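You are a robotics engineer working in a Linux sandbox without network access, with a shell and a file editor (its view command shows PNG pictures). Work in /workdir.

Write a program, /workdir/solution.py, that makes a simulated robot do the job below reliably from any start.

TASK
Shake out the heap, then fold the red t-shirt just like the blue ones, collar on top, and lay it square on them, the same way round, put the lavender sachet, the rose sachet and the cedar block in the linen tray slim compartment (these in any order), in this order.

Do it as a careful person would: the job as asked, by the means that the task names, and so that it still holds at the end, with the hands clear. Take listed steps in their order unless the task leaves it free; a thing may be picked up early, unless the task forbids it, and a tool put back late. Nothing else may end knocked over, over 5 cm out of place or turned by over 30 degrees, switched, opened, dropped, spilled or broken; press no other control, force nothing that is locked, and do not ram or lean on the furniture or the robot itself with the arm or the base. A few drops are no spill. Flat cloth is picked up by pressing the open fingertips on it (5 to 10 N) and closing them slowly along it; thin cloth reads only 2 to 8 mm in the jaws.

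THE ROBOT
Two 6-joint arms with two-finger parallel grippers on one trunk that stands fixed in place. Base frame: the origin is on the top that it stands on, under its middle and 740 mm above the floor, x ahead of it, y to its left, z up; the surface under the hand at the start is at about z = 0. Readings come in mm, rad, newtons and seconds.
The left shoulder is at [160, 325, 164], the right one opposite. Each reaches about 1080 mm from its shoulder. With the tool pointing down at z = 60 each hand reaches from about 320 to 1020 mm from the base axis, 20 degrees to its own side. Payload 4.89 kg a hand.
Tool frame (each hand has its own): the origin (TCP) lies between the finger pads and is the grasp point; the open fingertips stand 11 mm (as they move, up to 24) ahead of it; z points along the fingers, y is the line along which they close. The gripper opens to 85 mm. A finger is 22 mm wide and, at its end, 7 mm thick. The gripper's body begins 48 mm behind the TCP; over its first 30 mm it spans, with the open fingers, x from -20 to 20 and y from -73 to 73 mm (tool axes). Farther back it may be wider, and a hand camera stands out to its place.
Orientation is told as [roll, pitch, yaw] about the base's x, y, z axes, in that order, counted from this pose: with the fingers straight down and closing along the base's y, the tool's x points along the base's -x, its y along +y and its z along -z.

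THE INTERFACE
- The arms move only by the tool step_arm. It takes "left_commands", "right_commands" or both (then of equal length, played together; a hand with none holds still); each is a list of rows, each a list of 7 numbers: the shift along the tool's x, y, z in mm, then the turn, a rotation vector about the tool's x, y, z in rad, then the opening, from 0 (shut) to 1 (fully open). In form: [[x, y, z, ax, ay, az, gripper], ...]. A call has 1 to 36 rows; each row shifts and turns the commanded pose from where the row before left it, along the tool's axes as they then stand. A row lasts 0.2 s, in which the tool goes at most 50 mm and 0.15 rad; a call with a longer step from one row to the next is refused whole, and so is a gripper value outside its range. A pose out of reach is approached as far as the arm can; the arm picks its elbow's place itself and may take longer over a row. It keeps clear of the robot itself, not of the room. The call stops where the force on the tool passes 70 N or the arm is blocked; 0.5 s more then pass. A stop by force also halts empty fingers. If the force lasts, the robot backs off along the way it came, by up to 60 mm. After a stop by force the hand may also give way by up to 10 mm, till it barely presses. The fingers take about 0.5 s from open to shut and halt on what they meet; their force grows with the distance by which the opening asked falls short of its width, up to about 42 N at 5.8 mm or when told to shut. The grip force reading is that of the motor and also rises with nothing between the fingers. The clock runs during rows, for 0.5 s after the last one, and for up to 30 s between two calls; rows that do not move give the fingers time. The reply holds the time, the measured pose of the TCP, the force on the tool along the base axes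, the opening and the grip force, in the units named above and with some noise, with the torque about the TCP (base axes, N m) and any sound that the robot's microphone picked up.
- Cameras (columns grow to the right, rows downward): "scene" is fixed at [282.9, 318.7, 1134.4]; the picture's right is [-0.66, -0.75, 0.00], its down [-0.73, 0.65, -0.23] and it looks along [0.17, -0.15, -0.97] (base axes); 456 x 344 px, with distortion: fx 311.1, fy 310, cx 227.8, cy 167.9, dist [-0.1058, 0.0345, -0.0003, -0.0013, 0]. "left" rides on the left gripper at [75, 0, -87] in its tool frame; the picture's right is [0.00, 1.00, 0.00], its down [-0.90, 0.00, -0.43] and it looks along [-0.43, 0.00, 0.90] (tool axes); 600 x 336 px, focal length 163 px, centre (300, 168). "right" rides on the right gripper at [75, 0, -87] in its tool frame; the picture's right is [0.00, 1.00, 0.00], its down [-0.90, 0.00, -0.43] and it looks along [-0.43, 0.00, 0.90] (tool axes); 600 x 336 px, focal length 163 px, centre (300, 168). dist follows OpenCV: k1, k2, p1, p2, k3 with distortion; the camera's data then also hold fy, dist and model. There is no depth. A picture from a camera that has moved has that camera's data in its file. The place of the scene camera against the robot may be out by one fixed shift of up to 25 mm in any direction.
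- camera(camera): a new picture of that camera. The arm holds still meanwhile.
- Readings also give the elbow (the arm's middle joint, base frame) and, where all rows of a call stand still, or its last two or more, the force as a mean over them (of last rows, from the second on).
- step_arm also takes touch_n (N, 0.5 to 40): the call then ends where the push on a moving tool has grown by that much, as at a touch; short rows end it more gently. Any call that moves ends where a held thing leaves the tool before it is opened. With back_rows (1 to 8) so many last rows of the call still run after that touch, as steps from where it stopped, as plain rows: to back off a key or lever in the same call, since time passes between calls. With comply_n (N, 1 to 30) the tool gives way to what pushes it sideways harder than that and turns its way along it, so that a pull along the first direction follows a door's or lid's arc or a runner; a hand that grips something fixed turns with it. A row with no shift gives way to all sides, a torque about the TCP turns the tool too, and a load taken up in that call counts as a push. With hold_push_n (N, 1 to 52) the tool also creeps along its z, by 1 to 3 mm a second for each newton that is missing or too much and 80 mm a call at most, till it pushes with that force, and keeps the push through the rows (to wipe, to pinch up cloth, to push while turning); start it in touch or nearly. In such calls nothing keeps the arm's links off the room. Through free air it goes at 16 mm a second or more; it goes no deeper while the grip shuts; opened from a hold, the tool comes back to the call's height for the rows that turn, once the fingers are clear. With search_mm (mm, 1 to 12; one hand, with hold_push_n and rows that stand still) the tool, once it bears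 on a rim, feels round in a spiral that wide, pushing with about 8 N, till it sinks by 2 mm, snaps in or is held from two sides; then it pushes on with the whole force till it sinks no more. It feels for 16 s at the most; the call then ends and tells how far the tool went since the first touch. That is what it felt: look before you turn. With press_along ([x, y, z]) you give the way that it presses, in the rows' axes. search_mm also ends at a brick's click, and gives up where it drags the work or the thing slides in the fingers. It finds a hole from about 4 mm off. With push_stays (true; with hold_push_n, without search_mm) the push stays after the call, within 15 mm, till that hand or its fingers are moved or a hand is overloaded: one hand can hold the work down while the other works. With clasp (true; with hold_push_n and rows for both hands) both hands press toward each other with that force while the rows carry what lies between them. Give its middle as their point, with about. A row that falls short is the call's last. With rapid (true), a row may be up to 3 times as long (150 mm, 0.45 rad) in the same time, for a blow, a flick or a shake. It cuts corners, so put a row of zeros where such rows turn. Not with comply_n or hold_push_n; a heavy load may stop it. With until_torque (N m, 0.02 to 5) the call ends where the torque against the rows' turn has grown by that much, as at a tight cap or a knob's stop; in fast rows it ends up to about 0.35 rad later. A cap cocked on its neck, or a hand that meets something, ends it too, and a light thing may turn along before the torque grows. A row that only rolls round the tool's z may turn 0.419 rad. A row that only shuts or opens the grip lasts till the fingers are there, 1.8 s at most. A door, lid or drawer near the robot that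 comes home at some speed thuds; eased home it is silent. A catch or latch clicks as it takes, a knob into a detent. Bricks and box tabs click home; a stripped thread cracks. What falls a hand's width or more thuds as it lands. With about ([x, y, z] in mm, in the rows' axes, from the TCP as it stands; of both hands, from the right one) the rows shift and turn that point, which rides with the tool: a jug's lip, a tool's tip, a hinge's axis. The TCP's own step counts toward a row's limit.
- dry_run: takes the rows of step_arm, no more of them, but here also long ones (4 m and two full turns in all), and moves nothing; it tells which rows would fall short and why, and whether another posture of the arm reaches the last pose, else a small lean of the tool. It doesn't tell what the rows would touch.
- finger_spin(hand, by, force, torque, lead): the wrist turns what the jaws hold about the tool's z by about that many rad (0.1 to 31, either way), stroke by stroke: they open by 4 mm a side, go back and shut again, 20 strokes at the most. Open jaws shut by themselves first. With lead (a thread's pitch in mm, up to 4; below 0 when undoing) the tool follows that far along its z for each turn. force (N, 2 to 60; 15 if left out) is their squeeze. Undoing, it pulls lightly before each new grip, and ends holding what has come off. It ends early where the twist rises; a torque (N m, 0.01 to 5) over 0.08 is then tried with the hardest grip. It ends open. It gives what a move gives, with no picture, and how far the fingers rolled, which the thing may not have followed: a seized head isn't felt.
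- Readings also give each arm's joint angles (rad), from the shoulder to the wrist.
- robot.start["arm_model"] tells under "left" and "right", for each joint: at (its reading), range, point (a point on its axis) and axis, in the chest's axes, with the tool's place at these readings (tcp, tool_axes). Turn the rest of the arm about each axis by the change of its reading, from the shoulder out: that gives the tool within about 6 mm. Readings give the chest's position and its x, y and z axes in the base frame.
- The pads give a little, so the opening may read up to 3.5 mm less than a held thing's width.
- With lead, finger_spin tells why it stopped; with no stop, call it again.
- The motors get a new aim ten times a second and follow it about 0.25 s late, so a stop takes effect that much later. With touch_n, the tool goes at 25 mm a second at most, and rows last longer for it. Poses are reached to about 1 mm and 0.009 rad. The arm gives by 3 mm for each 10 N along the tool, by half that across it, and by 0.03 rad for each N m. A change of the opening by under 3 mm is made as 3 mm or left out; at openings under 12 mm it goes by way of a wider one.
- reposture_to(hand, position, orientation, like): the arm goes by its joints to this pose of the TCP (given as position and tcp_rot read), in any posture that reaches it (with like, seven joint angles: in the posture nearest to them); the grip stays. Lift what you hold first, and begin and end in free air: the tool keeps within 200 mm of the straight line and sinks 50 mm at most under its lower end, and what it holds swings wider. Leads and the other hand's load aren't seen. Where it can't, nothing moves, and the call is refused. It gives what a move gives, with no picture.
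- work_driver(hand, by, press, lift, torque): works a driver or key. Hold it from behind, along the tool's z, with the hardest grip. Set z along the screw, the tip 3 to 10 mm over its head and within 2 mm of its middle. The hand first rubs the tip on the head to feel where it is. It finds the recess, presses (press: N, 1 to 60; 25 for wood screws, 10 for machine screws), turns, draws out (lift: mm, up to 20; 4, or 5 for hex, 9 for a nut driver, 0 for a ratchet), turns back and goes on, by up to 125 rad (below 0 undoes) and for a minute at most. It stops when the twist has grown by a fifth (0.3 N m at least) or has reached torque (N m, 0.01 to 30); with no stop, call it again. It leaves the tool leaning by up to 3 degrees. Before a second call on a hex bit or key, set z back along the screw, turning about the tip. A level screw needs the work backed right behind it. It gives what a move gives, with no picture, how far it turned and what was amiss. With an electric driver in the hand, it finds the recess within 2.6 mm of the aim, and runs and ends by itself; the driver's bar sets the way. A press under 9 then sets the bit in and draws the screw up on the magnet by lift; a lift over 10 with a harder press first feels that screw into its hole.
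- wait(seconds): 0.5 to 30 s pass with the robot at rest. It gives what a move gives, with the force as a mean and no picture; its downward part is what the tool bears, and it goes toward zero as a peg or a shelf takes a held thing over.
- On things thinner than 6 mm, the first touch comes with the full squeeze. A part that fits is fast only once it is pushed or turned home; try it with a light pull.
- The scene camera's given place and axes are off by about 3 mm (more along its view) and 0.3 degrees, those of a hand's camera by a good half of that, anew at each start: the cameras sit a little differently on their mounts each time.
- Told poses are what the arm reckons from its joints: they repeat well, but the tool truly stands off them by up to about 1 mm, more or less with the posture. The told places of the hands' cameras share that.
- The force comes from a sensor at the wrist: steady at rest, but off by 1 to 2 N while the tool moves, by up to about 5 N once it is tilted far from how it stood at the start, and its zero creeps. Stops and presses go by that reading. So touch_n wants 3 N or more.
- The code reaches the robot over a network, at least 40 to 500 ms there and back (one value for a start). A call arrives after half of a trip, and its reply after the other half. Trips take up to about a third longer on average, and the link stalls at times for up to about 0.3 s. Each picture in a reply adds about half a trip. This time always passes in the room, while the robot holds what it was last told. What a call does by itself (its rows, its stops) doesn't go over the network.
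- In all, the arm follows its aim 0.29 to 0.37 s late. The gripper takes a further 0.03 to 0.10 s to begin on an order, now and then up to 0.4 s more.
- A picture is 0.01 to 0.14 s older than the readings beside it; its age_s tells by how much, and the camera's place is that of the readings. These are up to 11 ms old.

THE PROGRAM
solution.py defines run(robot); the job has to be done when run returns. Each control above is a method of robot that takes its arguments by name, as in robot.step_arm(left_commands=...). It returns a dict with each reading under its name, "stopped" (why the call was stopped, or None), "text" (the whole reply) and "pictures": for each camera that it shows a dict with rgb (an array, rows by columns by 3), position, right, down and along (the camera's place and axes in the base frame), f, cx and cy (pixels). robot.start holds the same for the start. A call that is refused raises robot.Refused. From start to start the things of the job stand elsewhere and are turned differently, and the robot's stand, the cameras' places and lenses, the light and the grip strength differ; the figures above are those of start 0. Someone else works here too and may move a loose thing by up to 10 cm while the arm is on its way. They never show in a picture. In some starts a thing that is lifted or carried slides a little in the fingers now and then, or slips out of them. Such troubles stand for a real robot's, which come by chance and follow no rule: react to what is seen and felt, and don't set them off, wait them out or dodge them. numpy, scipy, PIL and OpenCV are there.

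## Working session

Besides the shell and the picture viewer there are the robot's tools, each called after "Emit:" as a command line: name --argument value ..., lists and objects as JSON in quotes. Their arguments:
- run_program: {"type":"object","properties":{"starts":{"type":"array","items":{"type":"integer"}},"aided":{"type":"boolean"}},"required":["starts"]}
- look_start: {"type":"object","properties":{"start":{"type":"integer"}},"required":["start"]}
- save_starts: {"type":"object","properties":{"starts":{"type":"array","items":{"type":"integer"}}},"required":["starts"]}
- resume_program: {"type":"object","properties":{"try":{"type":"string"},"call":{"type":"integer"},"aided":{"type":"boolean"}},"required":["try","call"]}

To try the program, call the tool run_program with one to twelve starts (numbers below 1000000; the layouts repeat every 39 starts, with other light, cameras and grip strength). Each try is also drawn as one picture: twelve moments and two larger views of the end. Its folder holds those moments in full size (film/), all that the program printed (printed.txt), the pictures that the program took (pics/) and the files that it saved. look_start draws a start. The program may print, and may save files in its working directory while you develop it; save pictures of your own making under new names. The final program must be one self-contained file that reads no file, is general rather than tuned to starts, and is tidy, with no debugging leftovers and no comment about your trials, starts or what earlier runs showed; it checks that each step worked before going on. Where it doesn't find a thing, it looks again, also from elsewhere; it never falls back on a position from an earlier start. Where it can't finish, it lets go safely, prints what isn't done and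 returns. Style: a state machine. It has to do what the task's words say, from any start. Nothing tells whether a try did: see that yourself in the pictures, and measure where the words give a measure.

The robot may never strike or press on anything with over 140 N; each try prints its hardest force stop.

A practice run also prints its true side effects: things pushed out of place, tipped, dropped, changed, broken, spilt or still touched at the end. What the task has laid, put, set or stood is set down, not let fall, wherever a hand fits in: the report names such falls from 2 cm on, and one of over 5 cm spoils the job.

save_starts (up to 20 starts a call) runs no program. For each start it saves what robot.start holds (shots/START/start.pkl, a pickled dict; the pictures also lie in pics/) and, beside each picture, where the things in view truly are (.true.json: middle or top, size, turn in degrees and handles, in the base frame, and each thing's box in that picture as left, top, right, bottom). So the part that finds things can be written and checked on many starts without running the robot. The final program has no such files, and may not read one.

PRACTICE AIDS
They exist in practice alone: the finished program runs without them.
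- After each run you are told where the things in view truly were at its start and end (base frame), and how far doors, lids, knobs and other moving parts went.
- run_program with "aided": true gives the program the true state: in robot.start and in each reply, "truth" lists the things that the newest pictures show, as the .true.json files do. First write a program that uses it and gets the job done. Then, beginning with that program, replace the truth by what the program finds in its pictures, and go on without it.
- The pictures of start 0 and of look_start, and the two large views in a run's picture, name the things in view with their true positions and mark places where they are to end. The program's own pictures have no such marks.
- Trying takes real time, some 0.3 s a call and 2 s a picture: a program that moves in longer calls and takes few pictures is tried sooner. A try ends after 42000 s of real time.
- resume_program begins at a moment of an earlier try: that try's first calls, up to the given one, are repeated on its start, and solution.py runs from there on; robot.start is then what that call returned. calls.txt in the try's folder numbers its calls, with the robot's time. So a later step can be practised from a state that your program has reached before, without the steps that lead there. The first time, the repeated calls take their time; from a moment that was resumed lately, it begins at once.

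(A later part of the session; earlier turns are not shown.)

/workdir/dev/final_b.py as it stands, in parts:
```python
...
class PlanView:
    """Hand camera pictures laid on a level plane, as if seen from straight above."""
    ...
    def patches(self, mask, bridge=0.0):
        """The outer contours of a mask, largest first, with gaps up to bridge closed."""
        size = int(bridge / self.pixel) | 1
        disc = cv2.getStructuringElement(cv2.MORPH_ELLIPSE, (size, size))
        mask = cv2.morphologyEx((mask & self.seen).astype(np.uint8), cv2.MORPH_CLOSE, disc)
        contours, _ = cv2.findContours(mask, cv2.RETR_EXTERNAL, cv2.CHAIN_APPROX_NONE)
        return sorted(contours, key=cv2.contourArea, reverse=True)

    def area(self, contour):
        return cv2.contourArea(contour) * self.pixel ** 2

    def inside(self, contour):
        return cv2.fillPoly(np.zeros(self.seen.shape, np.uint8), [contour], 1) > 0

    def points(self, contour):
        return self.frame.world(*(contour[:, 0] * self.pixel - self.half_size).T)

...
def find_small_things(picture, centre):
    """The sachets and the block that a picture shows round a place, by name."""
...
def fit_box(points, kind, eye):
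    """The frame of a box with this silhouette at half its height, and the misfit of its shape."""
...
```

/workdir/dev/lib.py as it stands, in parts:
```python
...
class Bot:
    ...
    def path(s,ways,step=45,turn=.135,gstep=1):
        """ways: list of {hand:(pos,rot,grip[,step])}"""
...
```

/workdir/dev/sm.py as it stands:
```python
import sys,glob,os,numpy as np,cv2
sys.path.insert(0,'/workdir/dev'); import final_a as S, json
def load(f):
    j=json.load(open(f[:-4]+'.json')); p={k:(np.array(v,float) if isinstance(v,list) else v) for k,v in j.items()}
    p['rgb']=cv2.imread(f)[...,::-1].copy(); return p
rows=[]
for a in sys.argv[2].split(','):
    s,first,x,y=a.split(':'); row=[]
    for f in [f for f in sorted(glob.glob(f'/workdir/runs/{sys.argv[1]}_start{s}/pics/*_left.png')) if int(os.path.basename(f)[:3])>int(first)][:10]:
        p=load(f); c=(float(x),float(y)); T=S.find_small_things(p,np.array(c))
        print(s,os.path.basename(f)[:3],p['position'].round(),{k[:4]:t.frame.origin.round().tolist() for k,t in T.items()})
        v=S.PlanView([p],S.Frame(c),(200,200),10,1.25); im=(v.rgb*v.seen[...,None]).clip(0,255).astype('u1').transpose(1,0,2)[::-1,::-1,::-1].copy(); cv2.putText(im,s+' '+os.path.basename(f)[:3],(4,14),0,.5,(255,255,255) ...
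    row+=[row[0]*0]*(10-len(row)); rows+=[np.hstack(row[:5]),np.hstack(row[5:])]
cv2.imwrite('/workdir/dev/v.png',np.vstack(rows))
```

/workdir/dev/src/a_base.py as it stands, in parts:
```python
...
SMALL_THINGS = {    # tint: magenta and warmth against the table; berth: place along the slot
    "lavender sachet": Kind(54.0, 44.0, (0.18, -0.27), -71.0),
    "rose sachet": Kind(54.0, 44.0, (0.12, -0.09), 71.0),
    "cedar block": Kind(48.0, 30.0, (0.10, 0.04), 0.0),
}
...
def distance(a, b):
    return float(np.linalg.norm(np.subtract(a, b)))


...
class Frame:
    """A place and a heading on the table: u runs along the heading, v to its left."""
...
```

Emit:
run_program --starts '[222,223,224,225,226,227,228,229,230,231,232,233]'

```text
start 222: the program ran to its end; ended at 256 s after 113 calls; force stops 0; side effects: none; picture: runs/020_start222/film.png
truly, at the start (base frame, mm): red t-shirt middle [365.0, -37.0, 32.0], its own corners (two of the hem, then the upper outer ends) [[444.0, -43.0, 1.0], [371.0, -41.0, 1.0], [330.0, 68.0, 1.0], [408.0, -121.0, 1.0]], the middle of its top edge [285.0, -3.0, 5.0], 21% lying open; lavender sachet middle [853.0, 240.0, 10.0], turned -4.0 degrees; linen tray slim compartment top [699.0, 280.0, 6.0], turned 90.0 degrees; rose sachet middle [862.0, 311.0, 10.0], turned -8.0 degrees; cedar block middle [787.0, 370.0, 10.0], turned 167.0 degrees; folded blue t-shirt middle [521.0, 274.0, 37.0], turned 92.0 degrees; folded blue t-shirt middle [521.0, 282.0, 16.0], turned 89.0 degrees; linen tray middle [560.0, 280.0, 11.0], turned 90.0 degrees
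truly, at the end (base frame, mm): red t-shirt middle [529.0, 274.0, 62.0], its own corners (two of the hem, then the upper outer ends) [[448.0, 221.0, 53.0], [443.0, 319.0, 52.0], [525.0, 310.0, 68.0], [512.0, 225.0, 64.0]], the middle of its top edge [419.0, 279.0, 49.0], 26% lying open; lavender sachet middle [699.0, 209.0, 16.0], turned -90.0 degrees; linen tray slim compartment top [699.0, 280.0, 6.0], turned 90.0 degrees; rose sachet middle [697.0, 349.0, 16.0], turned -90.0 degrees; cedar block middle [698.0, 280.0, 16.0], turned -179.0 degrees; folded blue t-shirt middle [521.0, 274.0, 37.0], turned 92.0 degrees; linen tray middle [560.0, 280.0, 11.0], turned 90.0 degrees; folded blue t-shirt middle [521.0, 282.0, 16.0], turned 89.0 degrees

start 223: the program ran to its end; ended at 214 s after 119 calls; force stops 0; side effects: none; picture: runs/020_start223/film.png
truly, at the start (base frame, mm): red t-shirt middle [424.0, -131.0, 32.0], its own corners (two of the hem, then the upper outer ends) [[501.0, -151.0, 1.0], [430.0, -136.0, 1.0], [407.0, -22.0, 1.0], [453.0, -221.0, 1.0]], the middle of its top edge [351.0, -84.0, 5.0], 21% lying open; lavender sachet middle [835.0, 242.0, 10.0], turned 147.0 degrees; linen tray slim compartment top [715.0, 221.0, 6.0], turned 92.0 degrees; rose sachet middle [853.0, 337.0, 10.0], turned 75.0 degrees; cedar block middle [837.0, 429.0, 10.0], turned 70.0 degrees; folded blue t-shirt middle [537.0, 210.0, 37.0], turned 93.0 degrees; folded blue t-shirt middle [536.0, 217.0, 16.0], turned 90.0 degrees; linen tray middle [576.0, 216.0, 11.0], turned 92.0 degrees
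truly, at the end (base frame, mm): red t-shirt middle [540.0, 214.0, 61.0], its own corners (two of the hem, then the upper outer ends) [[454.0, 170.0, 69.0], [445.0, 254.0, 56.0], [505.0, 259.0, 68.0], [557.0, 168.0, 57.0]], the middle of its top edge [430.0, 208.0, 49.0], 27% lying open; lavender sachet middle [716.0, 147.0, 16.0], turned 91.0 degrees; linen tray slim compartment top [715.0, 221.0, 6.0], turned 92.0 degrees; rose sachet middle [711.0, 290.0, 16.0], turned 92.0 degrees; cedar block middle [712.0, 219.0, 16.0], turned 92.0 degrees; folded blue t-shirt middle [537.0, 210.0, 37.0], turned 93.0 degrees; linen tray middle [576.0, 216.0, 11.0], turned 92.0 degrees; folded blue t-shirt middle [536.0, 217.0, 16.0], turned 90.0 degrees

start 224: the program ran to its end; ended at 296 s after 163 calls; force stops 0; side effects: none; picture: runs/020_start224/film.png
truly, at the start (base frame, mm): red t-shirt middle [439.0, 26.0, 32.0], its own corners (two of the hem, then the upper outer ends) [[515.0, 50.0, 1.0], [447.0, 24.0, 1.0], [367.0, 110.0, 1.0], [511.0, -35.0, 1.0]], the middle of its top edge [353.0, 28.0, 5.0], 21% lying open; lavender sachet middle [844.0, 267.0, 10.0], turned 107.0 degrees; linen tray slim compartment top [740.0, 277.0, 6.0], turned 90.0 degrees; rose sachet middle [866.0, 359.0, 10.0], turned 70.0 degrees; cedar block middle [826.0, 454.0, 10.0], turned 16.0 degrees; folded blue t-shirt middle [562.0, 271.0, 37.0], turned 92.0 degrees; folded blue t-shirt middle [563.0, 279.0, 16.0], turned 89.0 degrees; linen tray middle [601.0, 276.0, 11.0], turned 90.0 degrees
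truly, at the end (base frame, mm): red t-shirt middle [576.0, 267.0, 63.0], its own corners (two of the hem, then the upper outer ends) [[493.0, 217.0, 58.0], [503.0, 288.0, 60.0], [533.0, 304.0, 72.0], [572.0, 217.0, 64.0]], the middle of its top edge [472.0, 259.0, 49.0], 25% lying open; lavender sachet middle [741.0, 203.0, 16.0], turned 91.0 degrees; linen tray slim compartment top [740.0, 277.0, 6.0], turned 90.0 degrees; rose sachet middle [740.0, 346.0, 16.0], turned 90.0 degrees; cedar block middle [741.0, 276.0, 16.0], turned 90.0 degrees; folded blue t-shirt middle [562.0, 271.0, 37.0], turned 92.0 degrees; linen tray middle [601.0, 276.0, 11.0], turned 90.0 degrees; folded blue t-shirt middle [563.0, 279.0, 16.0], turned 89.0 degrees
Setback (put the sachets and the block in the slim compartment): the cedar block is not where it was.
Setback (put the sachets and the block in the slim compartment): the cedar block is not where it was.
Setback (put the sachets and the block in the slim compartment): the cedar block is not where it was.
Setback (put the sachets and the block in the slim compartment): the cedar block is not where it was.
Setback (put the sachets and the block in the slim compartment): the cedar block is not where it was.
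Setback (put the sachets and the block in the slim compartment): the cedar block is not where it was.
Setback (put the sachets and the block in the slim compartment): the cedar block is not where it was.
Setback (put the sachets and the block in the slim compartment): the cedar block is not where it was.

start 225: the program ran to its end; ended at 236 s after 118 calls; force stops 0; side effects: none; picture: runs/020_start225/film.png
truly, at the start (base frame, mm): red t-shirt middle [231.0, -83.0, 32.0], its own corners (two of the hem, then the upper outer ends) [[310.0, -77.0, 1.0], [238.0, -87.0, 1.0], [179.0, 14.0, 1.0], [288.0, -159.0, 1.0]], the middle of its top edge [147.0, -63.0, 5.0], 21% lying open; lavender sachet middle [755.0, 165.0, 10.0], turned -97.0 degrees; linen tray slim compartment top [551.0, 241.0, 6.0], turned 85.0 degrees; rose sachet middle [702.0, 277.0, 10.0], turned -160.0 degrees; cedar block middle [660.0, 369.0, 10.0], turned 131.0 degrees; folded blue t-shirt middle [373.0, 251.0, 37.0], turned 86.0 degrees; linen tray middle [413.0, 253.0, 11.0], turned 85.0 degrees; folded blue t-shirt middle [375.0, 263.0, 16.0], turned 84.0 degrees
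truly, at the end (base frame, mm): red t-shirt middle [384.0, 251.0, 62.0], its own corners (two of the hem, then the upper outer ends) [[281.0, 212.0, 55.0], [318.0, 292.0, 62.0], [358.0, 302.0, 68.0], [377.0, 211.0, 56.0]], the middle of its top edge [268.0, 245.0, 49.0], 27% lying open; lavender sachet middle [545.0, 168.0, 16.0], turned -94.0 degrees; linen tray slim compartment top [551.0, 241.0, 6.0], turned 85.0 degrees; rose sachet middle [558.0, 309.0, 16.0], turned -94.0 degrees; cedar block middle [554.0, 239.0, 16.0], turned 85.0 degrees; folded blue t-shirt middle [374.0, 251.0, 37.0], turned 86.0 degrees; linen tray middle [413.0, 253.0, 11.0], turned 85.0 degrees; folded blue t-shirt middle [375.0, 263.0, 16.0], turned 84.0 degrees

start 226: the program ran to its end; ended at 274 s after 118 calls; force stops 0; side effects: none; picture: runs/020_start226/film.png
truly, at the start (base frame, mm): red t-shirt middle [342.0, 60.0, 32.0], its own corners (two of the hem, then the upper outer ends) [[421.0, 64.0, 1.0], [349.0, 56.0, 1.0], [293.0, 159.0, 1.0], [397.0, -17.0, 1.0]], the middle of its top edge [258.0, 82.0, 5.0], 21% lying open; lavender sachet middle [815.0, 337.0, 10.0], turned -17.0 degrees; linen tray slim compartment top [674.0, 381.0, 6.0], turned 74.0 degrees; rose sachet middle [806.0, 492.0, 10.0], turned 104.0 degrees; cedar block middle [817.0, 569.0, 10.0], turned 166.0 degrees; folded blue t-shirt middle [502.0, 425.0, 37.0], turned 75.0 degrees; folded blue t-shirt middle [506.0, 434.0, 16.0], turned 73.0 degrees; linen tray middle [541.0, 419.0, 11.0], turned 74.0 degrees
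truly, at the end (base frame, mm): red t-shirt middle [501.0, 424.0, 61.0], its own corners (two of the hem, then the upper outer ends) [[396.0, 403.0, 54.0], [426.0, 477.0, 52.0], [494.0, 466.0, 62.0], [477.0, 374.0, 65.0]], the middle of its top edge [389.0, 448.0, 47.0], 26% lying open; lavender sachet middle [654.0, 310.0, 16.0], turned -106.0 degrees; linen tray slim compartment top [674.0, 381.0, 6.0], turned 74.0 degrees; rose sachet middle [694.0, 446.0, 16.0], turned 76.0 degrees; cedar block middle [673.0, 378.0, 16.0], turned -106.0 degrees; folded blue t-shirt middle [502.0, 425.0, 37.0], turned 75.0 degrees; linen tray middle [541.0, 419.0, 11.0], turned 74.0 degrees; folded blue t-shirt middle [506.0, 434.0, 16.0], turned 73.0 degrees

start 227: the program ran to its end; ended at 257 s after 123 calls; force stops 0; side effects: none; picture: runs/020_start227/film.png
truly, at the start (base frame, mm): red t-shirt middle [292.0, -105.0, 32.0], its own corners (two of the hem, then the upper outer ends) [[369.0, -86.0, 1.0], [299.0, -107.0, 1.0], [226.0, -16.0, 1.0], [359.0, -171.0, 1.0]], the middle of its top edge [205.0, -97.0, 5.0], 20% lying open; lavender sachet middle [761.0, 183.0, 10.0], turned 133.0 degrees; linen tray slim compartment top [661.0, 210.0, 6.0], turned 93.0 degrees; rose sachet middle [764.0, 320.0, 10.0], turned 45.0 degrees; cedar block middle [680.0, 395.0, 10.0], turned -45.0 degrees; folded blue t-shirt middle [483.0, 195.0, 37.0], turned 94.0 degrees; folded blue t-shirt middle [481.0, 201.0, 16.0], turned 92.0 degrees; linen tray middle [522.0, 202.0, 11.0], turned 93.0 degrees
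truly, at the end (base frame, mm): red t-shirt middle [494.0, 202.0, 62.0], its own corners (two of the hem, then the upper outer ends) [[400.0, 152.0, 53.0], [409.0, 222.0, 52.0], [474.0, 252.0, 60.0], [485.0, 162.0, 63.0]], the middle of its top edge [379.0, 204.0, 49.0], 27% lying open; lavender sachet middle [663.0, 139.0, 16.0], turned 94.0 degrees; linen tray slim compartment top [661.0, 210.0, 6.0], turned 93.0 degrees; rose sachet middle [658.0, 280.0, 16.0], turned 93.0 degrees; cedar block middle [658.0, 210.0, 16.0], turned -86.0 degrees; folded blue t-shirt middle [483.0, 195.0, 37.0], turned 94.0 degrees; linen tray middle [522.0, 202.0, 11.0], turned 93.0 degrees; folded blue t-shirt middle [481.0, 201.0, 16.0], turned 92.0 degrees
Setback (put the sachets and the block in the slim compartment): the cedar block is not where it was.

start 228: the program ran to its end; ended at 276 s after 119 calls; force stops 0; side effects: none; picture: runs/020_start228/film.png
truly, at the start (base frame, mm): red t-shirt middle [392.0, 64.0, 32.0], its own corners (two of the hem, then the upper outer ends) [[470.0, 76.0, 1.0], [399.0, 61.0, 1.0], [333.0, 157.0, 1.0], [454.0, -7.0, 1.0]], the middle of its top edge [306.0, 78.0, 5.0], 21% lying open; lavender sachet middle [884.0, 316.0, 10.0], turned 136.0 degrees; linen tray slim compartment top [765.0, 432.0, 6.0], turned 81.0 degrees; rose sachet middle [877.0, 442.0, 10.0], turned -176.0 degrees; cedar block middle [921.0, 582.0, 10.0], turned -53.0 degrees; folded blue t-shirt middle [588.0, 455.0, 37.0], turned 82.0 degrees; folded blue t-shirt middle [591.0, 470.0, 16.0], turned 79.0 degrees; linen tray middle [628.0, 454.0, 11.0], turned 81.0 degrees
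truly, at the end (base frame, mm): red t-shirt middle [599.0, 462.0, 62.0], its own corners (two of the hem, then the upper outer ends) [[505.0, 450.0, 60.0], [513.0, 513.0, 53.0], [564.0, 518.0, 64.0], [598.0, 433.0, 59.0]], the middle of its top edge [490.0, 472.0, 49.0], 26% lying open; lavender sachet middle [754.0, 363.0, 16.0], turned 80.0 degrees; linen tray slim compartment top [765.0, 432.0, 6.0], turned 81.0 degrees; rose sachet middle [777.0, 503.0, 16.0], turned -99.0 degrees; cedar block middle [764.0, 434.0, 16.0], turned -99.0 degrees; folded blue t-shirt middle [588.0, 455.0, 37.0], turned 82.0 degrees; linen tray middle [628.0, 454.0, 11.0], turned 81.0 degrees; folded blue t-shirt middle [591.0, 470.0, 16.0], turned 79.0 degrees

start 229: the program ran to its end; ended at 232 s after 118 calls; force stops 0; side effects: none; picture: runs/020_start229/film.png
truly, at the start (base frame, mm): red t-shirt middle [317.0, -94.0, 32.0], its own corners (two of the hem, then the upper outer ends) [[390.0, -62.0, 1.0], [325.0, -95.0, 1.0], [236.0, -19.0, 1.0], [396.0, -146.0, 1.0]], the middle of its top edge [231.0, -102.0, 5.0], 20% lying open; lavender sachet middle [726.0, 205.0, 10.0], turned 103.0 degrees; linen tray slim compartment top [615.0, 254.0, 6.0], turned 102.0 degrees; rose sachet middle [732.0, 320.0, 10.0], turned -75.0 degrees; cedar block middle [741.0, 430.0, 10.0], turned 10.0 degrees; folded blue t-shirt middle [442.0, 211.0, 37.0], turned 104.0 degrees; folded blue t-shirt middle [440.0, 213.0, 16.0], turned 101.0 degrees; linen tray middle [479.0, 224.0, 11.0], turned 102.0 degrees
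truly, at the end (base frame, mm): red t-shirt middle [451.0, 214.0, 62.0], its own corners (two of the hem, then the upper outer ends) [[374.0, 156.0, 52.0], [375.0, 255.0, 71.0], [390.0, 253.0, 60.0], [464.0, 193.0, 62.0]], the middle of its top edge [347.0, 176.0, 49.0], 27% lying open; lavender sachet middle [630.0, 181.0, 16.0], turned 103.0 degrees; linen tray slim compartment top [615.0, 254.0, 6.0], turned 102.0 degrees; rose sachet middle [599.0, 320.0, 16.0], turned -77.0 degrees; cedar block middle [614.0, 251.0, 16.0], turned -77.0 degrees; folded blue t-shirt middle [442.0, 211.0, 37.0], turned 104.0 degrees; linen tray middle [480.0, 224.0, 11.0], turned 102.0 degrees; folded blue t-shirt middle [440.0, 213.0, 16.0], turned 101.0 degrees

start 230: the program ran to its end; ended at 255 s after 126 calls; force stops 0; side effects: none; picture: runs/020_start230/film.png
truly, at the start (base frame, mm): red t-shirt middle [310.0, -7.0, 32.0], its own corners (two of the hem, then the upper outer ends) [[389.0, -2.0, 1.0], [317.0, -11.0, 1.0], [260.0, 91.0, 1.0], [366.0, -84.0, 1.0]], the middle of its top edge [226.0, 15.0, 5.0], 20% lying open; lavender sachet middle [787.0, 318.0, 10.0], turned -175.0 degrees; linen tray slim compartment top [630.0, 365.0, 6.0], turned 77.0 degrees; rose sachet middle [800.0, 411.0, 10.0], turned 108.0 degrees; cedar block middle [762.0, 527.0, 10.0], turned 104.0 degrees; folded blue t-shirt middle [455.0, 399.0, 37.0], turned 79.0 degrees; folded blue t-shirt middle [459.0, 410.0, 16.0], turned 76.0 degrees; linen tray middle [494.0, 395.0, 11.0], turned 77.0 degrees
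truly, at the end (base frame, mm): red t-shirt middle [471.0, 398.0, 61.0], its own corners (two of the hem, then the upper outer ends) [[357.0, 376.0, 54.0], [377.0, 446.0, 57.0], [433.0, 475.0, 63.0], [478.0, 357.0, 57.0]], the middle of its top edge [361.0, 403.0, 54.0], 26% lying open; lavender sachet middle [615.0, 295.0, 16.0], turned -102.0 degrees; linen tray slim compartment top [630.0, 365.0, 6.0], turned 77.0 degrees; rose sachet middle [644.0, 434.0, 16.0], turned 78.0 degrees; cedar block middle [629.0, 367.0, 16.0], turned 78.0 degrees; folded blue t-shirt middle [455.0, 399.0, 37.0], turned 79.0 degrees; linen tray middle [494.0, 395.0, 11.0], turned 77.0 degrees; folded blue t-shirt middle [459.0, 410.0, 16.0], turned 76.0 degrees
Setback (put the sachets and the block in the slim compartment): the rose sachet is not where it was.

start 231: the program ran to its end; ended at 236 s after 121 calls; force stops 0; side effects: none; picture: runs/020_start231/film.png
truly, at the start (base frame, mm): red t-shirt middle [328.0, 6.0, 32.0], its own corners (two of the hem, then the upper outer ends) [[407.0, -1.0, 1.0], [334.0, 2.0, 1.0], [293.0, 111.0, 1.0], [371.0, -78.0, 1.0]], the middle of its top edge [248.0, 41.0, 5.0], 20% lying open; lavender sachet middle [722.0, 161.0, 10.0], turned -15.0 degrees; linen tray slim compartment top [596.0, 201.0, 6.0], turned 74.0 degrees; rose sachet middle [763.0, 274.0, 10.0], turned 72.0 degrees; cedar block middle [805.0, 402.0, 10.0], turned 149.0 degrees; folded blue t-shirt middle [423.0, 245.0, 37.0], turned 75.0 degrees; folded blue t-shirt middle [427.0, 254.0, 16.0], turned 73.0 degrees; linen tray middle [462.0, 239.0, 11.0], turned 74.0 degrees
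truly, at the end (base frame, mm): red t-shirt middle [432.0, 244.0, 62.0], its own corners (two of the hem, then the upper outer ends) [[329.0, 206.0, 52.0], [365.0, 313.0, 52.0], [422.0, 264.0, 55.0], [415.0, 195.0, 66.0]], the middle of its top edge [323.0, 292.0, 49.0], 27% lying open; lavender sachet middle [577.0, 133.0, 16.0], turned 73.0 degrees; linen tray slim compartment top [596.0, 201.0, 6.0], turned 74.0 degrees; rose sachet middle [617.0, 269.0, 16.0], turned 75.0 degrees; cedar block middle [594.0, 203.0, 16.0], turned 74.0 degrees; folded blue t-shirt middle [423.0, 245.0, 37.0], turned 75.0 degrees; linen tray middle [462.0, 239.0, 11.0], turned 74.0 degrees; folded blue t-shirt middle [427.0, 254.0, 16.0], turned 73.0 degrees

start 232: the program ran to its end; ended at 252 s after 115 calls; force stops 0; side effects: none; picture: runs/020_start232/film.png
truly, at the start (base frame, mm): red t-shirt middle [425.0, 117.0, 32.0], its own corners (two of the hem, then the upper outer ends) [[503.0, 132.0, 1.0], [432.0, 115.0, 1.0], [363.0, 209.0, 1.0], [490.0, 48.0, 1.0]], the middle of its top edge [339.0, 129.0, 5.0], 20% lying open; lavender sachet middle [824.0, 425.0, 10.0], turned 112.0 degrees; linen tray slim compartment top [698.0, 488.0, 6.0], turned 107.0 degrees; rose sachet middle [863.0, 540.0, 10.0], turned 71.0 degrees; cedar block middle [852.0, 628.0, 10.0], turned 0.0 degrees; folded blue t-shirt middle [529.0, 432.0, 37.0], turned 108.0 degrees; folded blue t-shirt middle [526.0, 437.0, 16.0], turned 105.0 degrees; linen tray middle [565.0, 448.0, 11.0], turned 107.0 degrees
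truly, at the end (base frame, mm): red t-shirt middle [529.0, 436.0, 61.0], its own corners (two of the hem, then the upper outer ends) [[455.0, 358.0, 54.0], [428.0, 439.0, 54.0], [470.0, 479.0, 68.0], [537.0, 422.0, 58.0]], the middle of its top edge [420.0, 399.0, 48.0], 27% lying open; lavender sachet middle [718.0, 419.0, 16.0], turned 107.0 degrees; linen tray slim compartment top [698.0, 488.0, 6.0], turned 107.0 degrees; rose sachet middle [675.0, 555.0, 16.0], turned 106.0 degrees; cedar block middle [695.0, 487.0, 16.0], turned -73.0 degrees; folded blue t-shirt middle [529.0, 432.0, 37.0], turned 108.0 degrees; linen tray middle [565.0, 448.0, 11.0], turned 107.0 degrees; folded blue t-shirt middle [527.0, 437.0, 16.0], turned 105.0 degrees

start 233: the program ran to its end; ended at 240 s after 118 calls; force stops 0; side effects: none; picture: runs/020_start233/film.png
truly, at the start (base frame, mm): red t-shirt middle [411.0, 27.0, 32.0], its own corners (two of the hem, then the upper outer ends) [[491.0, 25.0, 1.0], [418.0, 23.0, 1.0], [370.0, 130.0, 1.0], [460.0, -54.0, 1.0]], the middle of its top edge [330.0, 57.0, 5.0], 21% lying open; lavender sachet middle [853.0, 342.0, 10.0], turned -153.0 degrees; linen tray slim compartment top [697.0, 401.0, 6.0], turned 88.0 degrees; rose sachet middle [816.0, 424.0, 10.0], turned 84.0 degrees; cedar block middle [832.0, 521.0, 10.0], turned 106.0 degrees; folded blue t-shirt middle [518.0, 404.0, 37.0], turned 89.0 degrees; folded blue t-shirt middle [520.0, 414.0, 16.0], turned 86.0 degrees; linen tray middle [558.0, 407.0, 11.0], turned 88.0 degrees
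truly, at the end (base frame, mm): red t-shirt middle [527.0, 402.0, 63.0], its own corners (two of the hem, then the upper outer ends) [[433.0, 354.0, 66.0], [437.0, 431.0, 53.0], [506.0, 444.0, 65.0], [535.0, 364.0, 63.0]], the middle of its top edge [422.0, 398.0, 49.0], 25% lying open; lavender sachet middle [692.0, 329.0, 16.0], turned -93.0 degrees; linen tray slim compartment top [697.0, 401.0, 6.0], turned 88.0 degrees; rose sachet middle [697.0, 470.0, 16.0], turned 88.0 degrees; cedar block middle [695.0, 399.0, 16.0], turned 87.0 degrees; folded blue t-shirt middle [518.0, 404.0, 37.0], turned 89.0 degrees; linen tray middle [558.0, 407.0, 11.0], turned 88.0 degrees; folded blue t-shirt middle [520.0, 414.0, 16.0], turned 86.0 degrees
```

```bash
cd /workdir; python3 dev/judge.py 020; cp dev/v.png dev/v2.png; python3 dev/sm.py 020 224:118:780:400,227:96:700:300,230:96:760:420; python3 - <<'E'
import cv2
im=cv2.imread('/workdir/dev/v.png'); cv2.imwrite('/workdir/dev/v.png',cv2.resize(im,None,fx=.8,fy=.8,interpolation=cv2.INTER_AREA))
E
```

```text
222 081 098 pile [524. 272.] 451 215x184 | red 219x184 turn 0.8 beyond collar/fold/right/left [-5. -5.  1. -3.] collar off 8
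223 079 095 pile [537. 209.] 92 216x185 | red 215x186 turn 0.8 beyond collar/fold/right/left [-5. -7.  3.  1.] collar off 3
224 080 097 pile [566. 270.] 92 215x184 | red 218x180 turn 2.7 beyond collar/fold/right/left [-11.   3.   1.  -7.] collar off -9
225 081 097 pile [375. 250.] 446 214x179 | red 226x190 turn 2.4 beyond collar/fold/right/left [-0. -0.  8.  4.] collar off -10
226 083 099 pile [501. 425.] 436 216x182 | red 217x186 turn 1.7 beyond collar/fold/right/left [  3. -13.   2.  -4.] collar off -3
227 081 098 pile [485. 197.] 94 220x185 | red 229x186 turn -2.8 beyond collar/fold/right/left [-1.  1. -8.  6.] collar off 17
228 081 098 pile [593. 456.] 442 217x184 | red 223x180 turn -2.1 beyond collar/fold/right/left [-6. -4. -9.  1.] collar off 0
229 079 096 pile [441. 211.] 104 216x183 | red 226x192 turn -0.0 beyond collar/fold/right/left [-1. -1.  5.  3.] collar off -10
230 082 099 pile [458. 397.] 439 217x184 | red 222x188 turn 3.0 beyond collar/fold/right/left [-10.   2.   5.  -5.] collar off -8
231 084 100 pile [426. 244.] 435 219x184 | red 229x192 turn -3.5 beyond collar/fold/right/left [-1. -3.  3.  7.] collar off 19
232 081 097 pile [530. 432.] 108 217x183 | red 223x190 turn 1.1 beyond collar/fold/right/left [ 1. -7.  3. -1.] collar off 0
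233 079 096 pile [521. 401.] 449 219x185 | red 219x189 turn 1.6 beyond collar/fold/right/left [-6. -4.  5. -5.] collar off -6
224 127 [666. 275. 337.] {'lave': [745.0, 201.0], 'rose': [744.0, 349.0], 'ceda': [827.0, 456.0]}
224 129 [811. 529. 167.] {}
224 134 [667. 276. 337.] {'lave': [745.0, 201.0], 'rose': [744.0, 349.0], 'ceda': [827.0, 456.0]}
224 136 [812. 531. 168.] {}
224 140 [667. 275. 336.] {'lave': [745.0, 201.0], 'rose': [744.0, 350.0], 'ceda': [827.0, 457.0]}
224 143 [817. 532. 167.] {}
224 147 [666. 275. 336.] {'lave': [745.0, 200.0], 'rose': [744.0, 349.0], 'ceda': [826.0, 456.0]}
224 149 [807. 529. 167.] {'ceda': [828.0, 455.0]}
224 154 [666. 276. 338.] {'lave': [745.0, 201.0], 'rose': [744.0, 349.0], 'ceda': [827.0, 457.0]}
224 156 [810. 530. 166.] {}
227 098 [483. 233. 407.] {'lave': [762.0, 185.0], 'rose': [766.0, 322.0]}
227 100 [580. 205. 337.] {'lave': [760.0, 184.0], 'ceda': [679.0, 399.0]}
227 103 [714. 214. 327.] {'lave': [759.0, 185.0], 'rose': [763.0, 323.0], 'ceda': [678.0, 399.0]}
227 105 [704. 135. 167.] {'lave': [761.0, 185.0]}
227 115 [584. 207. 337.] {'lave': [664.0, 137.0], 'ceda': [679.0, 399.0]}
227 117 [716. 212. 327.] {'lave': [660.0, 138.0], 'rose': [763.0, 323.0], 'ceda': [678.0, 399.0]}
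227 120 [713. 379. 167.] {'rose': [764.0, 321.0]}
227 130 [584. 208. 338.] {'lave': [663.0, 137.0], 'rose': [659.0, 283.0], 'ceda': [679.0, 399.0]}
227 132 [625. 348. 167.] {'ceda': [632.0, 432.0]}
227 137 [586. 206. 337.] {'lave': [664.0, 137.0], 'rose': [659.0, 284.0], 'ceda': [616.0, 445.0]}
230 099 [462. 432. 407.] {'lave': [787.0, 317.0], 'rose': [799.0, 410.0]}
230 101 [550. 378. 336.] {'lave': [788.0, 319.0], 'rose': [800.0, 411.0]}
230 104 [685. 352. 327.] {'lave': [788.0, 318.0], 'rose': [801.0, 411.0], 'ceda': [762.0, 527.0]}
230 106 [778. 393. 167.] {'lave': [788.0, 316.0], 'rose': [800.0, 409.0]}
230 116 [557. 379. 337.] {'lave': [618.0, 292.0], 'rose': [800.0, 412.0], 'ceda': [762.0, 528.0]}
230 119 [727. 390. 167.] {'rose': [730.0, 408.0], 'ceda': [762.0, 528.0]}
230 123 [558. 380. 338.] {'lave': [618.0, 292.0], 'rose': [730.0, 408.0]}
230 125 [683. 352. 327.] {'lave': [615.0, 293.0], 'rose': [730.0, 408.0], 'ceda': [762.0, 528.0]}
230 127 [658. 384. 167.] {'rose': [730.0, 408.0]}
230 138 [556. 379. 338.] {'lave': [619.0, 292.0], 'rose': [648.0, 435.0]}
```

View /workdir/dev/v2.png

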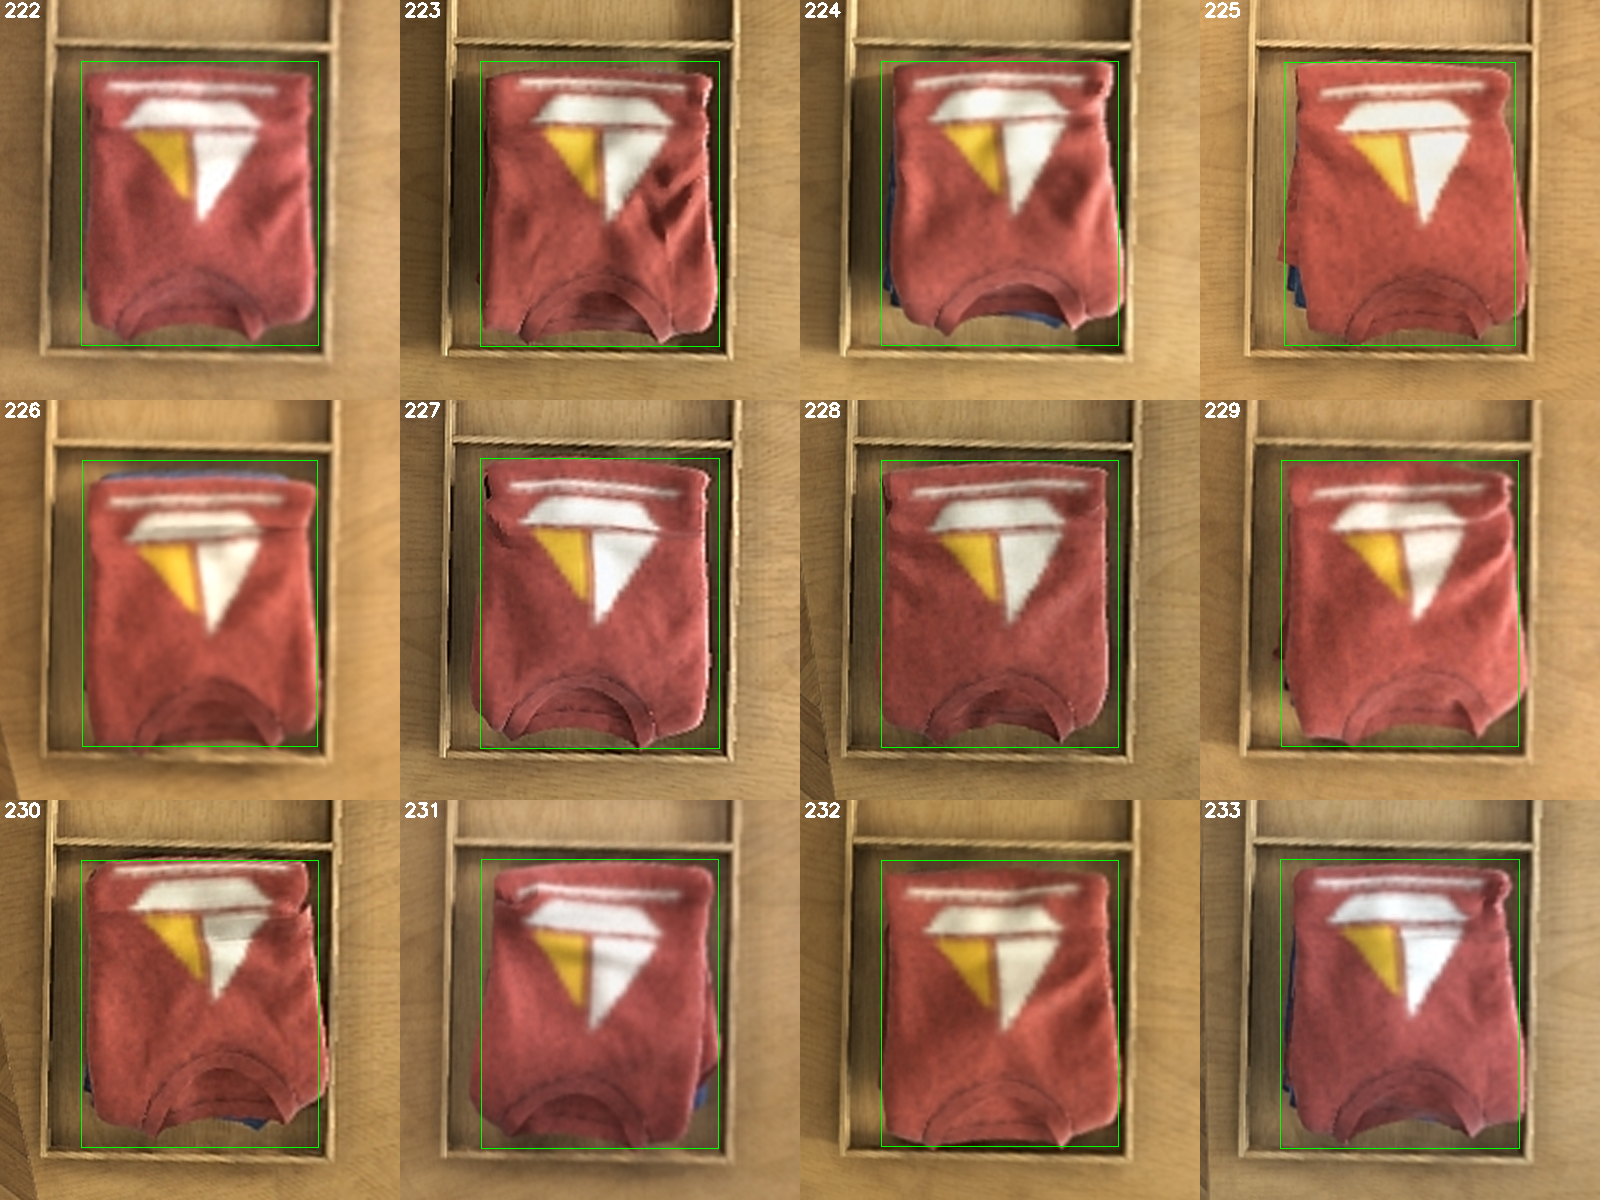

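View /workdir/dev/v.png

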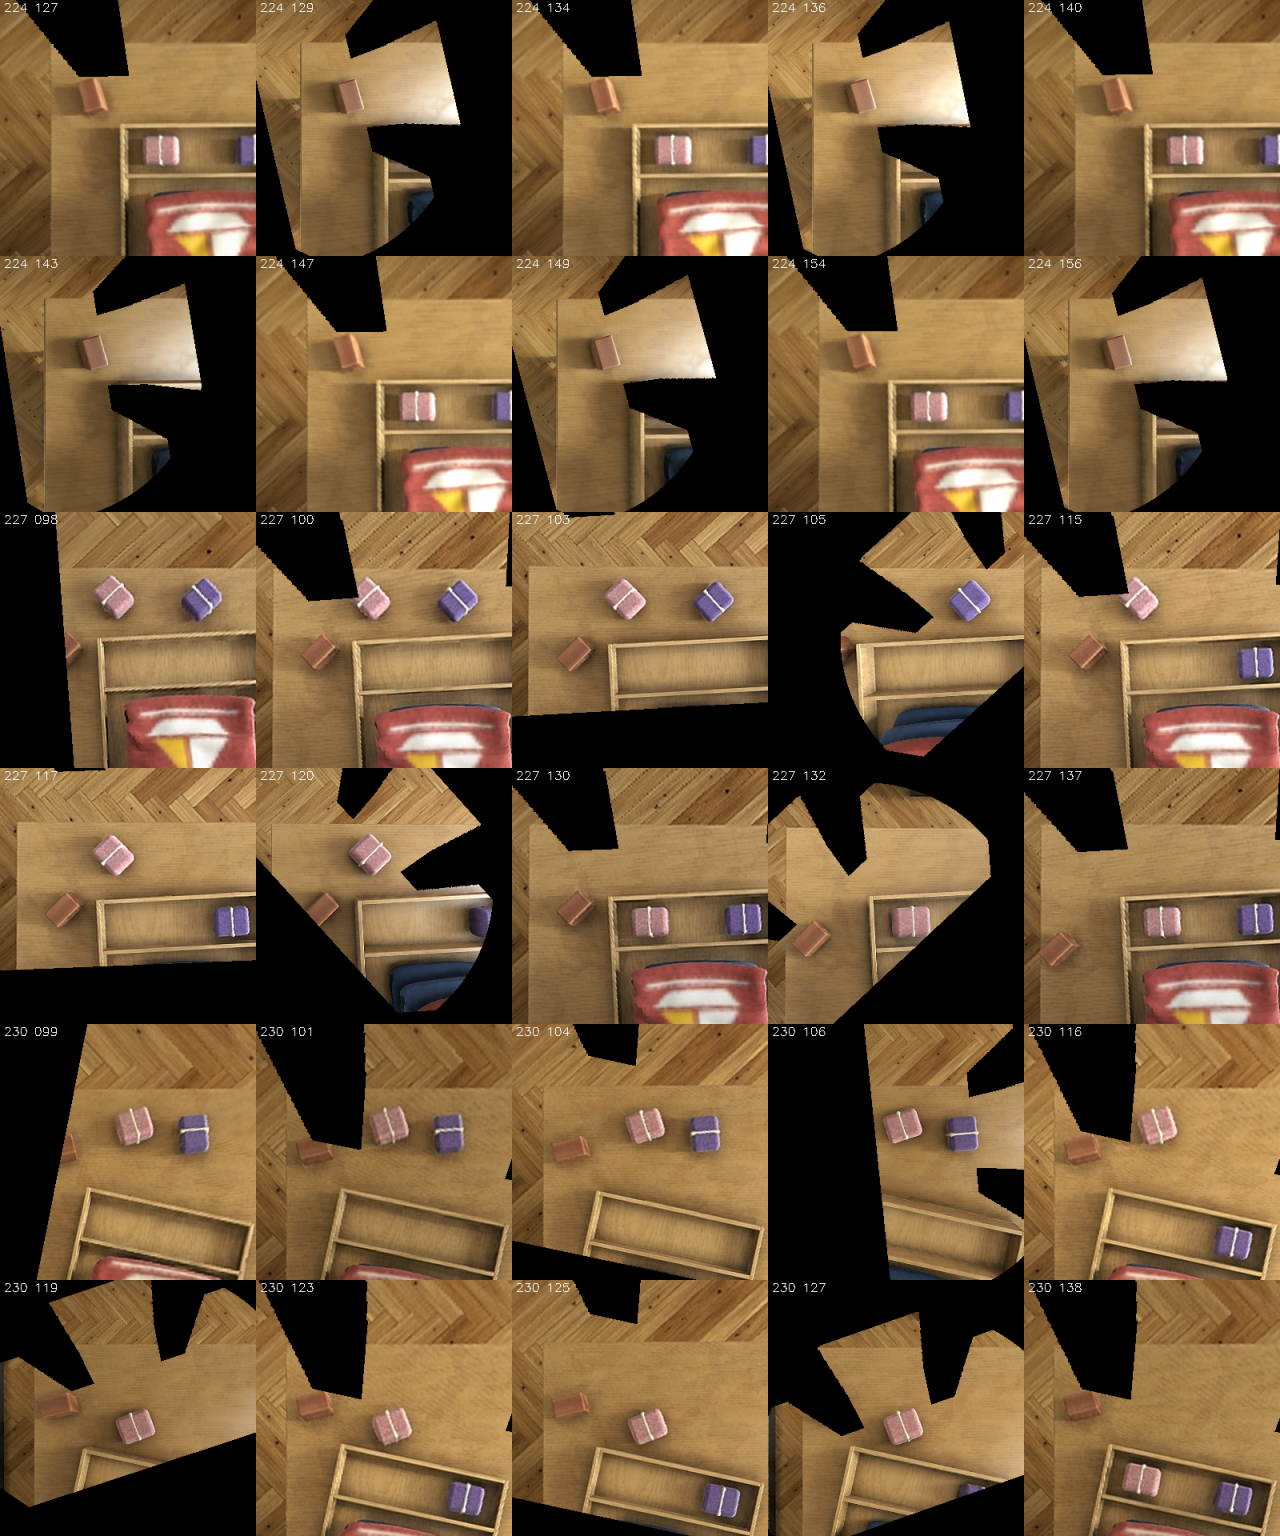

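```bash
cd /workdir; cat > dev/t1.py <<'E'
import sys,glob,os,numpy as np,cv2,json,pickle
sys.path.insert(0,'/workdir/dev'); import final_b as S
def load(f):
    j=json.load(open(f[:-4]+'.json')); p={k:(np.array(v,float) if isinstance(v,list) else v) for k,v in j.items()}
    p['rgb']=cv2.imread(f)[...,::-1].copy(); return p
def blobs(p,centre):
    view=S.PlanView([p],S.Frame(centre),(260,400),10,pixel=1.0)
    wood=view.seen&(view.warmth>0.06)&(np.abs(view.magenta+0.025)<0.045)
    wood&=view.brightness>=np.median(view.brightness[wood])
    m=cv2.GaussianBlur(view.magenta,(0,0),1.2)-np.median(view.magenta[wood]); w=view.warmth-np.median(view.warmth[wood])
    t=cv2.morphologyEx((m>0.06).astype('u1'),cv2.MORPH_OPEN,np.ones((7,7)))
    out=[]
    for c in view.patches(t>0):
        if 200<view.area(c)<5000:
            i=view.inside(c); pts=view.points(c)
            out.append((pts.mean(0),view.area(c),np.median(m[i]),np.median(w[i]),np.median(view.warmth[wood]),[S.fit_box(pts,k,p['position'])[1] for k in S.SMALL_THINGS.values()]))
    return out
if __name__=='__main__':
    for f in sorted(glob.glob('/workdir/runs/020_start224/pics/*_left.png')):
        if int(os.path.basename(f)[:3])<125: continue
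        p=load(f)
        for b in blobs(p,np.array([827,456.])):
            if S.distance(b[0],(827,456))<30: print(os.path.basename(f)[:3],round(p['position'][2]),b[0].round(),'area',b[1],'mag %.3f warm %.3f wood %.3f'%b[2:5],np.round(b[5],1),list(S.find_small_things(p,np.array([827,456.]))))
E
python3 dev/t1.py; ls runs/018_start159/*.pkl | tail -5; ls runs/*/p*_stow_left.pkl | wc -l
```

```text
127 337 [826. 456.] area 1558.0 mag 0.095 warm 0.030 wood 0.216 [10.  10.   2.6] ['lavender sachet', 'rose sachet', 'cedar block']
129 167 [828. 455.] area 1462.5 mag 0.084 warm -0.030 wood 0.215 [10.7 10.7  3. ] []
134 337 [826. 456.] area 1434.5 mag 0.097 warm 0.030 wood 0.215 [10.6 10.6  3. ] ['lavender sachet', 'rose sachet', 'cedar block']
136 168 [828. 455.] area 1455.5 mag 0.084 warm -0.032 wood 0.216 [10.9 10.9  3.2] []
140 336 [827. 457.] area 1509.0 mag 0.096 warm 0.029 wood 0.215 [11.2 11.2  3.6] ['lavender sachet', 'rose sachet', 'cedar block']
143 167 [828. 455.] area 1455.0 mag 0.082 warm -0.034 wood 0.215 [10.5 10.5  2.9] []
147 336 [826. 456.] area 1431.0 mag 0.097 warm 0.030 wood 0.215 [10.5 10.5  3. ] ['lavender sachet', 'rose sachet', 'cedar block']
149 167 [828. 455.] area 1498.0 mag 0.084 warm -0.029 wood 0.215 [10.4 10.4  2.7] ['cedar block']
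154 338 [827. 457.] area 1497.5 mag 0.096 warm 0.028 wood 0.215 [10.6 10.6  3.1] ['lavender sachet', 'rose sachet', 'cedar block']
156 166 [828. 455.] area 1478.5 mag 0.084 warm -0.030 wood 0.215 [10.6 10.6  2.9] []
160 336 [827. 456.] area 1555.0 mag 0.097 warm 0.029 wood 0.215 [10.1 10.1  2.7] ['lavender sachet', 'rose sachet', 'cedar block']
162 166 [828. 455.] area 1455.5 mag 0.084 warm -0.030 wood 0.215 [10.8 10.8  3.1] []
167 337 [827. 457.] area 1475.0 mag 0.095 warm 0.029 wood 0.215 [10.8 10.8  3.2] ['lavender sachet', 'rose sachet', 'cedar block']
169 167 [828. 455.] area 1465.0 mag 0.083 warm -0.030 wood 0.215 [10.4 10.4  2.8] []
173 337 [827. 457.] area 1451.0 mag 0.097 warm 0.029 wood 0.215 [11.2 11.2  3.5] ['lavender sachet', 'rose sachet', 'cedar block']
176 166 [828. 455.] area 1455.5 mag 0.084 warm -0.030 wood 0.215 [10.7 10.7  2.9] []
180 337 [827. 456.] area 1526.5 mag 0.097 warm 0.031 wood 0.216 [10.4 10.4  3. ] ['lavender sachet', 'rose sachet', 'cedar block']
182 168 [828. 455.] area 1451.0 mag 0.085 warm -0.026 wood 0.215 [10.6 10.6  2.9] ['cedar block']
runs/018_start159/p85_stow_left.pkl
runs/018_start159/p86_stow_left.pkl
runs/018_start159/p87_stow_left.pkl
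runs/018_start159/p88_stow_left.pkl
runs/018_start159/p89_stow_left.pkl
683
```

```bash
cd /workdir; cat > dev/t2.py <<'E'
import sys,glob,pickle,numpy as np,cv2
sys.path.insert(0,'/workdir/dev'); from t1 import *
from multiprocessing import Pool
def one(f):
    d=pickle.load(open(f,'rb')); p=d['pic']; T={t['name']:np.array(t['centre']) for t in d['truth'] or [] if t['name'] in S.SMALL_THINGS}
    if not T: return []
    c=np.mean([v[:2] for v in T.values()],0); out=[]
    for b in blobs(p,c):
        n=min(T,key=lambda k:S.distance(T[k][:2],b[0])); dd=S.distance(T[n][:2],b[0])
        out.append((n if dd<28 else 'other',f,p['position'][2],*b[1:4],b[5][0],b[5][2]))
    return out
if __name__=='__main__':
    cv2.setNumThreads(1)
    R=sum(Pool(2).map(one,sorted(glob.glob('/workdir/runs/*/p*_stow_left.pkl'))),[]); pickle.dump(R,open('/workdir/dev/tints.pkl','wb'))
    for n in list(S.SMALL_THINGS)+['other']:
        A=np.array([r[2:] for r in R if r[0]==n])
        if len(A): print(n,len(A),'\n mag',np.percentile(A[:,2],[0,1,5,50,95,99,100]).round(3),'\n warm',np.percentile(A[:,3],[0,1,5,50,95,99,100]).round(3),'\n area',np.percentile(A[:,1],[0,5,50,95,100]).round())
    im=np.full((700,1000,3),255,'u1'); col={'lavender sachet':(200,0,100),'rose sachet':(180,100,255),'cedar block':(0,90,160),'other':(120,120,120)}
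    xy=lambda m,w:(int((w+.45)*1250),int(690-(m-.04)*2800))
    for r in R: cv2.circle(im,xy(r[4],r[5]),2,col[r[0]],-1)
    for k in S.SMALL_THINGS.values(): cv2.drawMarker(im,xy(*k.tint),(0,160,0),cv2.MARKER_CROSS,20,2)
    cv2.drawMarker(im,xy(.084,-.031),(0,0,0),cv2.MARKER_TILTED_CROSS,14,2)
    for w in np.arange(-.4,.31,.1): cv2.putText(im,'%.1f'%w,xy(.042,w),0,.45,(0,0,0))
    for m in np.arange(.06,.27,.04): cv2.putText(im,'%.2f'%m,xy(m,-.448),0,.45,(0,0,0))
    cv2.imwrite('/workdir/dev/v.png',im)
E
time python3 dev/t2.py
```

```text
lavender sachet 717 
 mag [0.081 0.082 0.093 0.182 0.204 0.206 0.222] 
 warm [-0.292 -0.289 -0.276 -0.252  0.001  0.026  0.027] 
 area [ 257.  951. 2352. 2928. 3342.]
rose sachet 993 
 mag [0.096 0.101 0.109 0.121 0.13  0.133 0.136] 
 warm [-0.117 -0.111 -0.101 -0.081 -0.046 -0.028 -0.018] 
 area [ 209.  858. 1138. 2639. 3231.]
cedar block 555 
 mag [0.069 0.078 0.082 0.092 0.101 0.111 0.112] 
 warm [-0.068 -0.068 -0.006  0.032  0.053  0.064  0.075] 
 area [ 225.  992. 1562. 2001. 4214.]
other 117 
 mag [0.062 0.062 0.064 0.087 0.235 0.238 0.251] 
 warm [-0.41  -0.394 -0.385 -0.253  0.115  0.116  0.118] 
 area [ 208.  232.  922. 4177. 4986.]
real	1m4.106s
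user	1m53.094s
sys	0m6.870s
```

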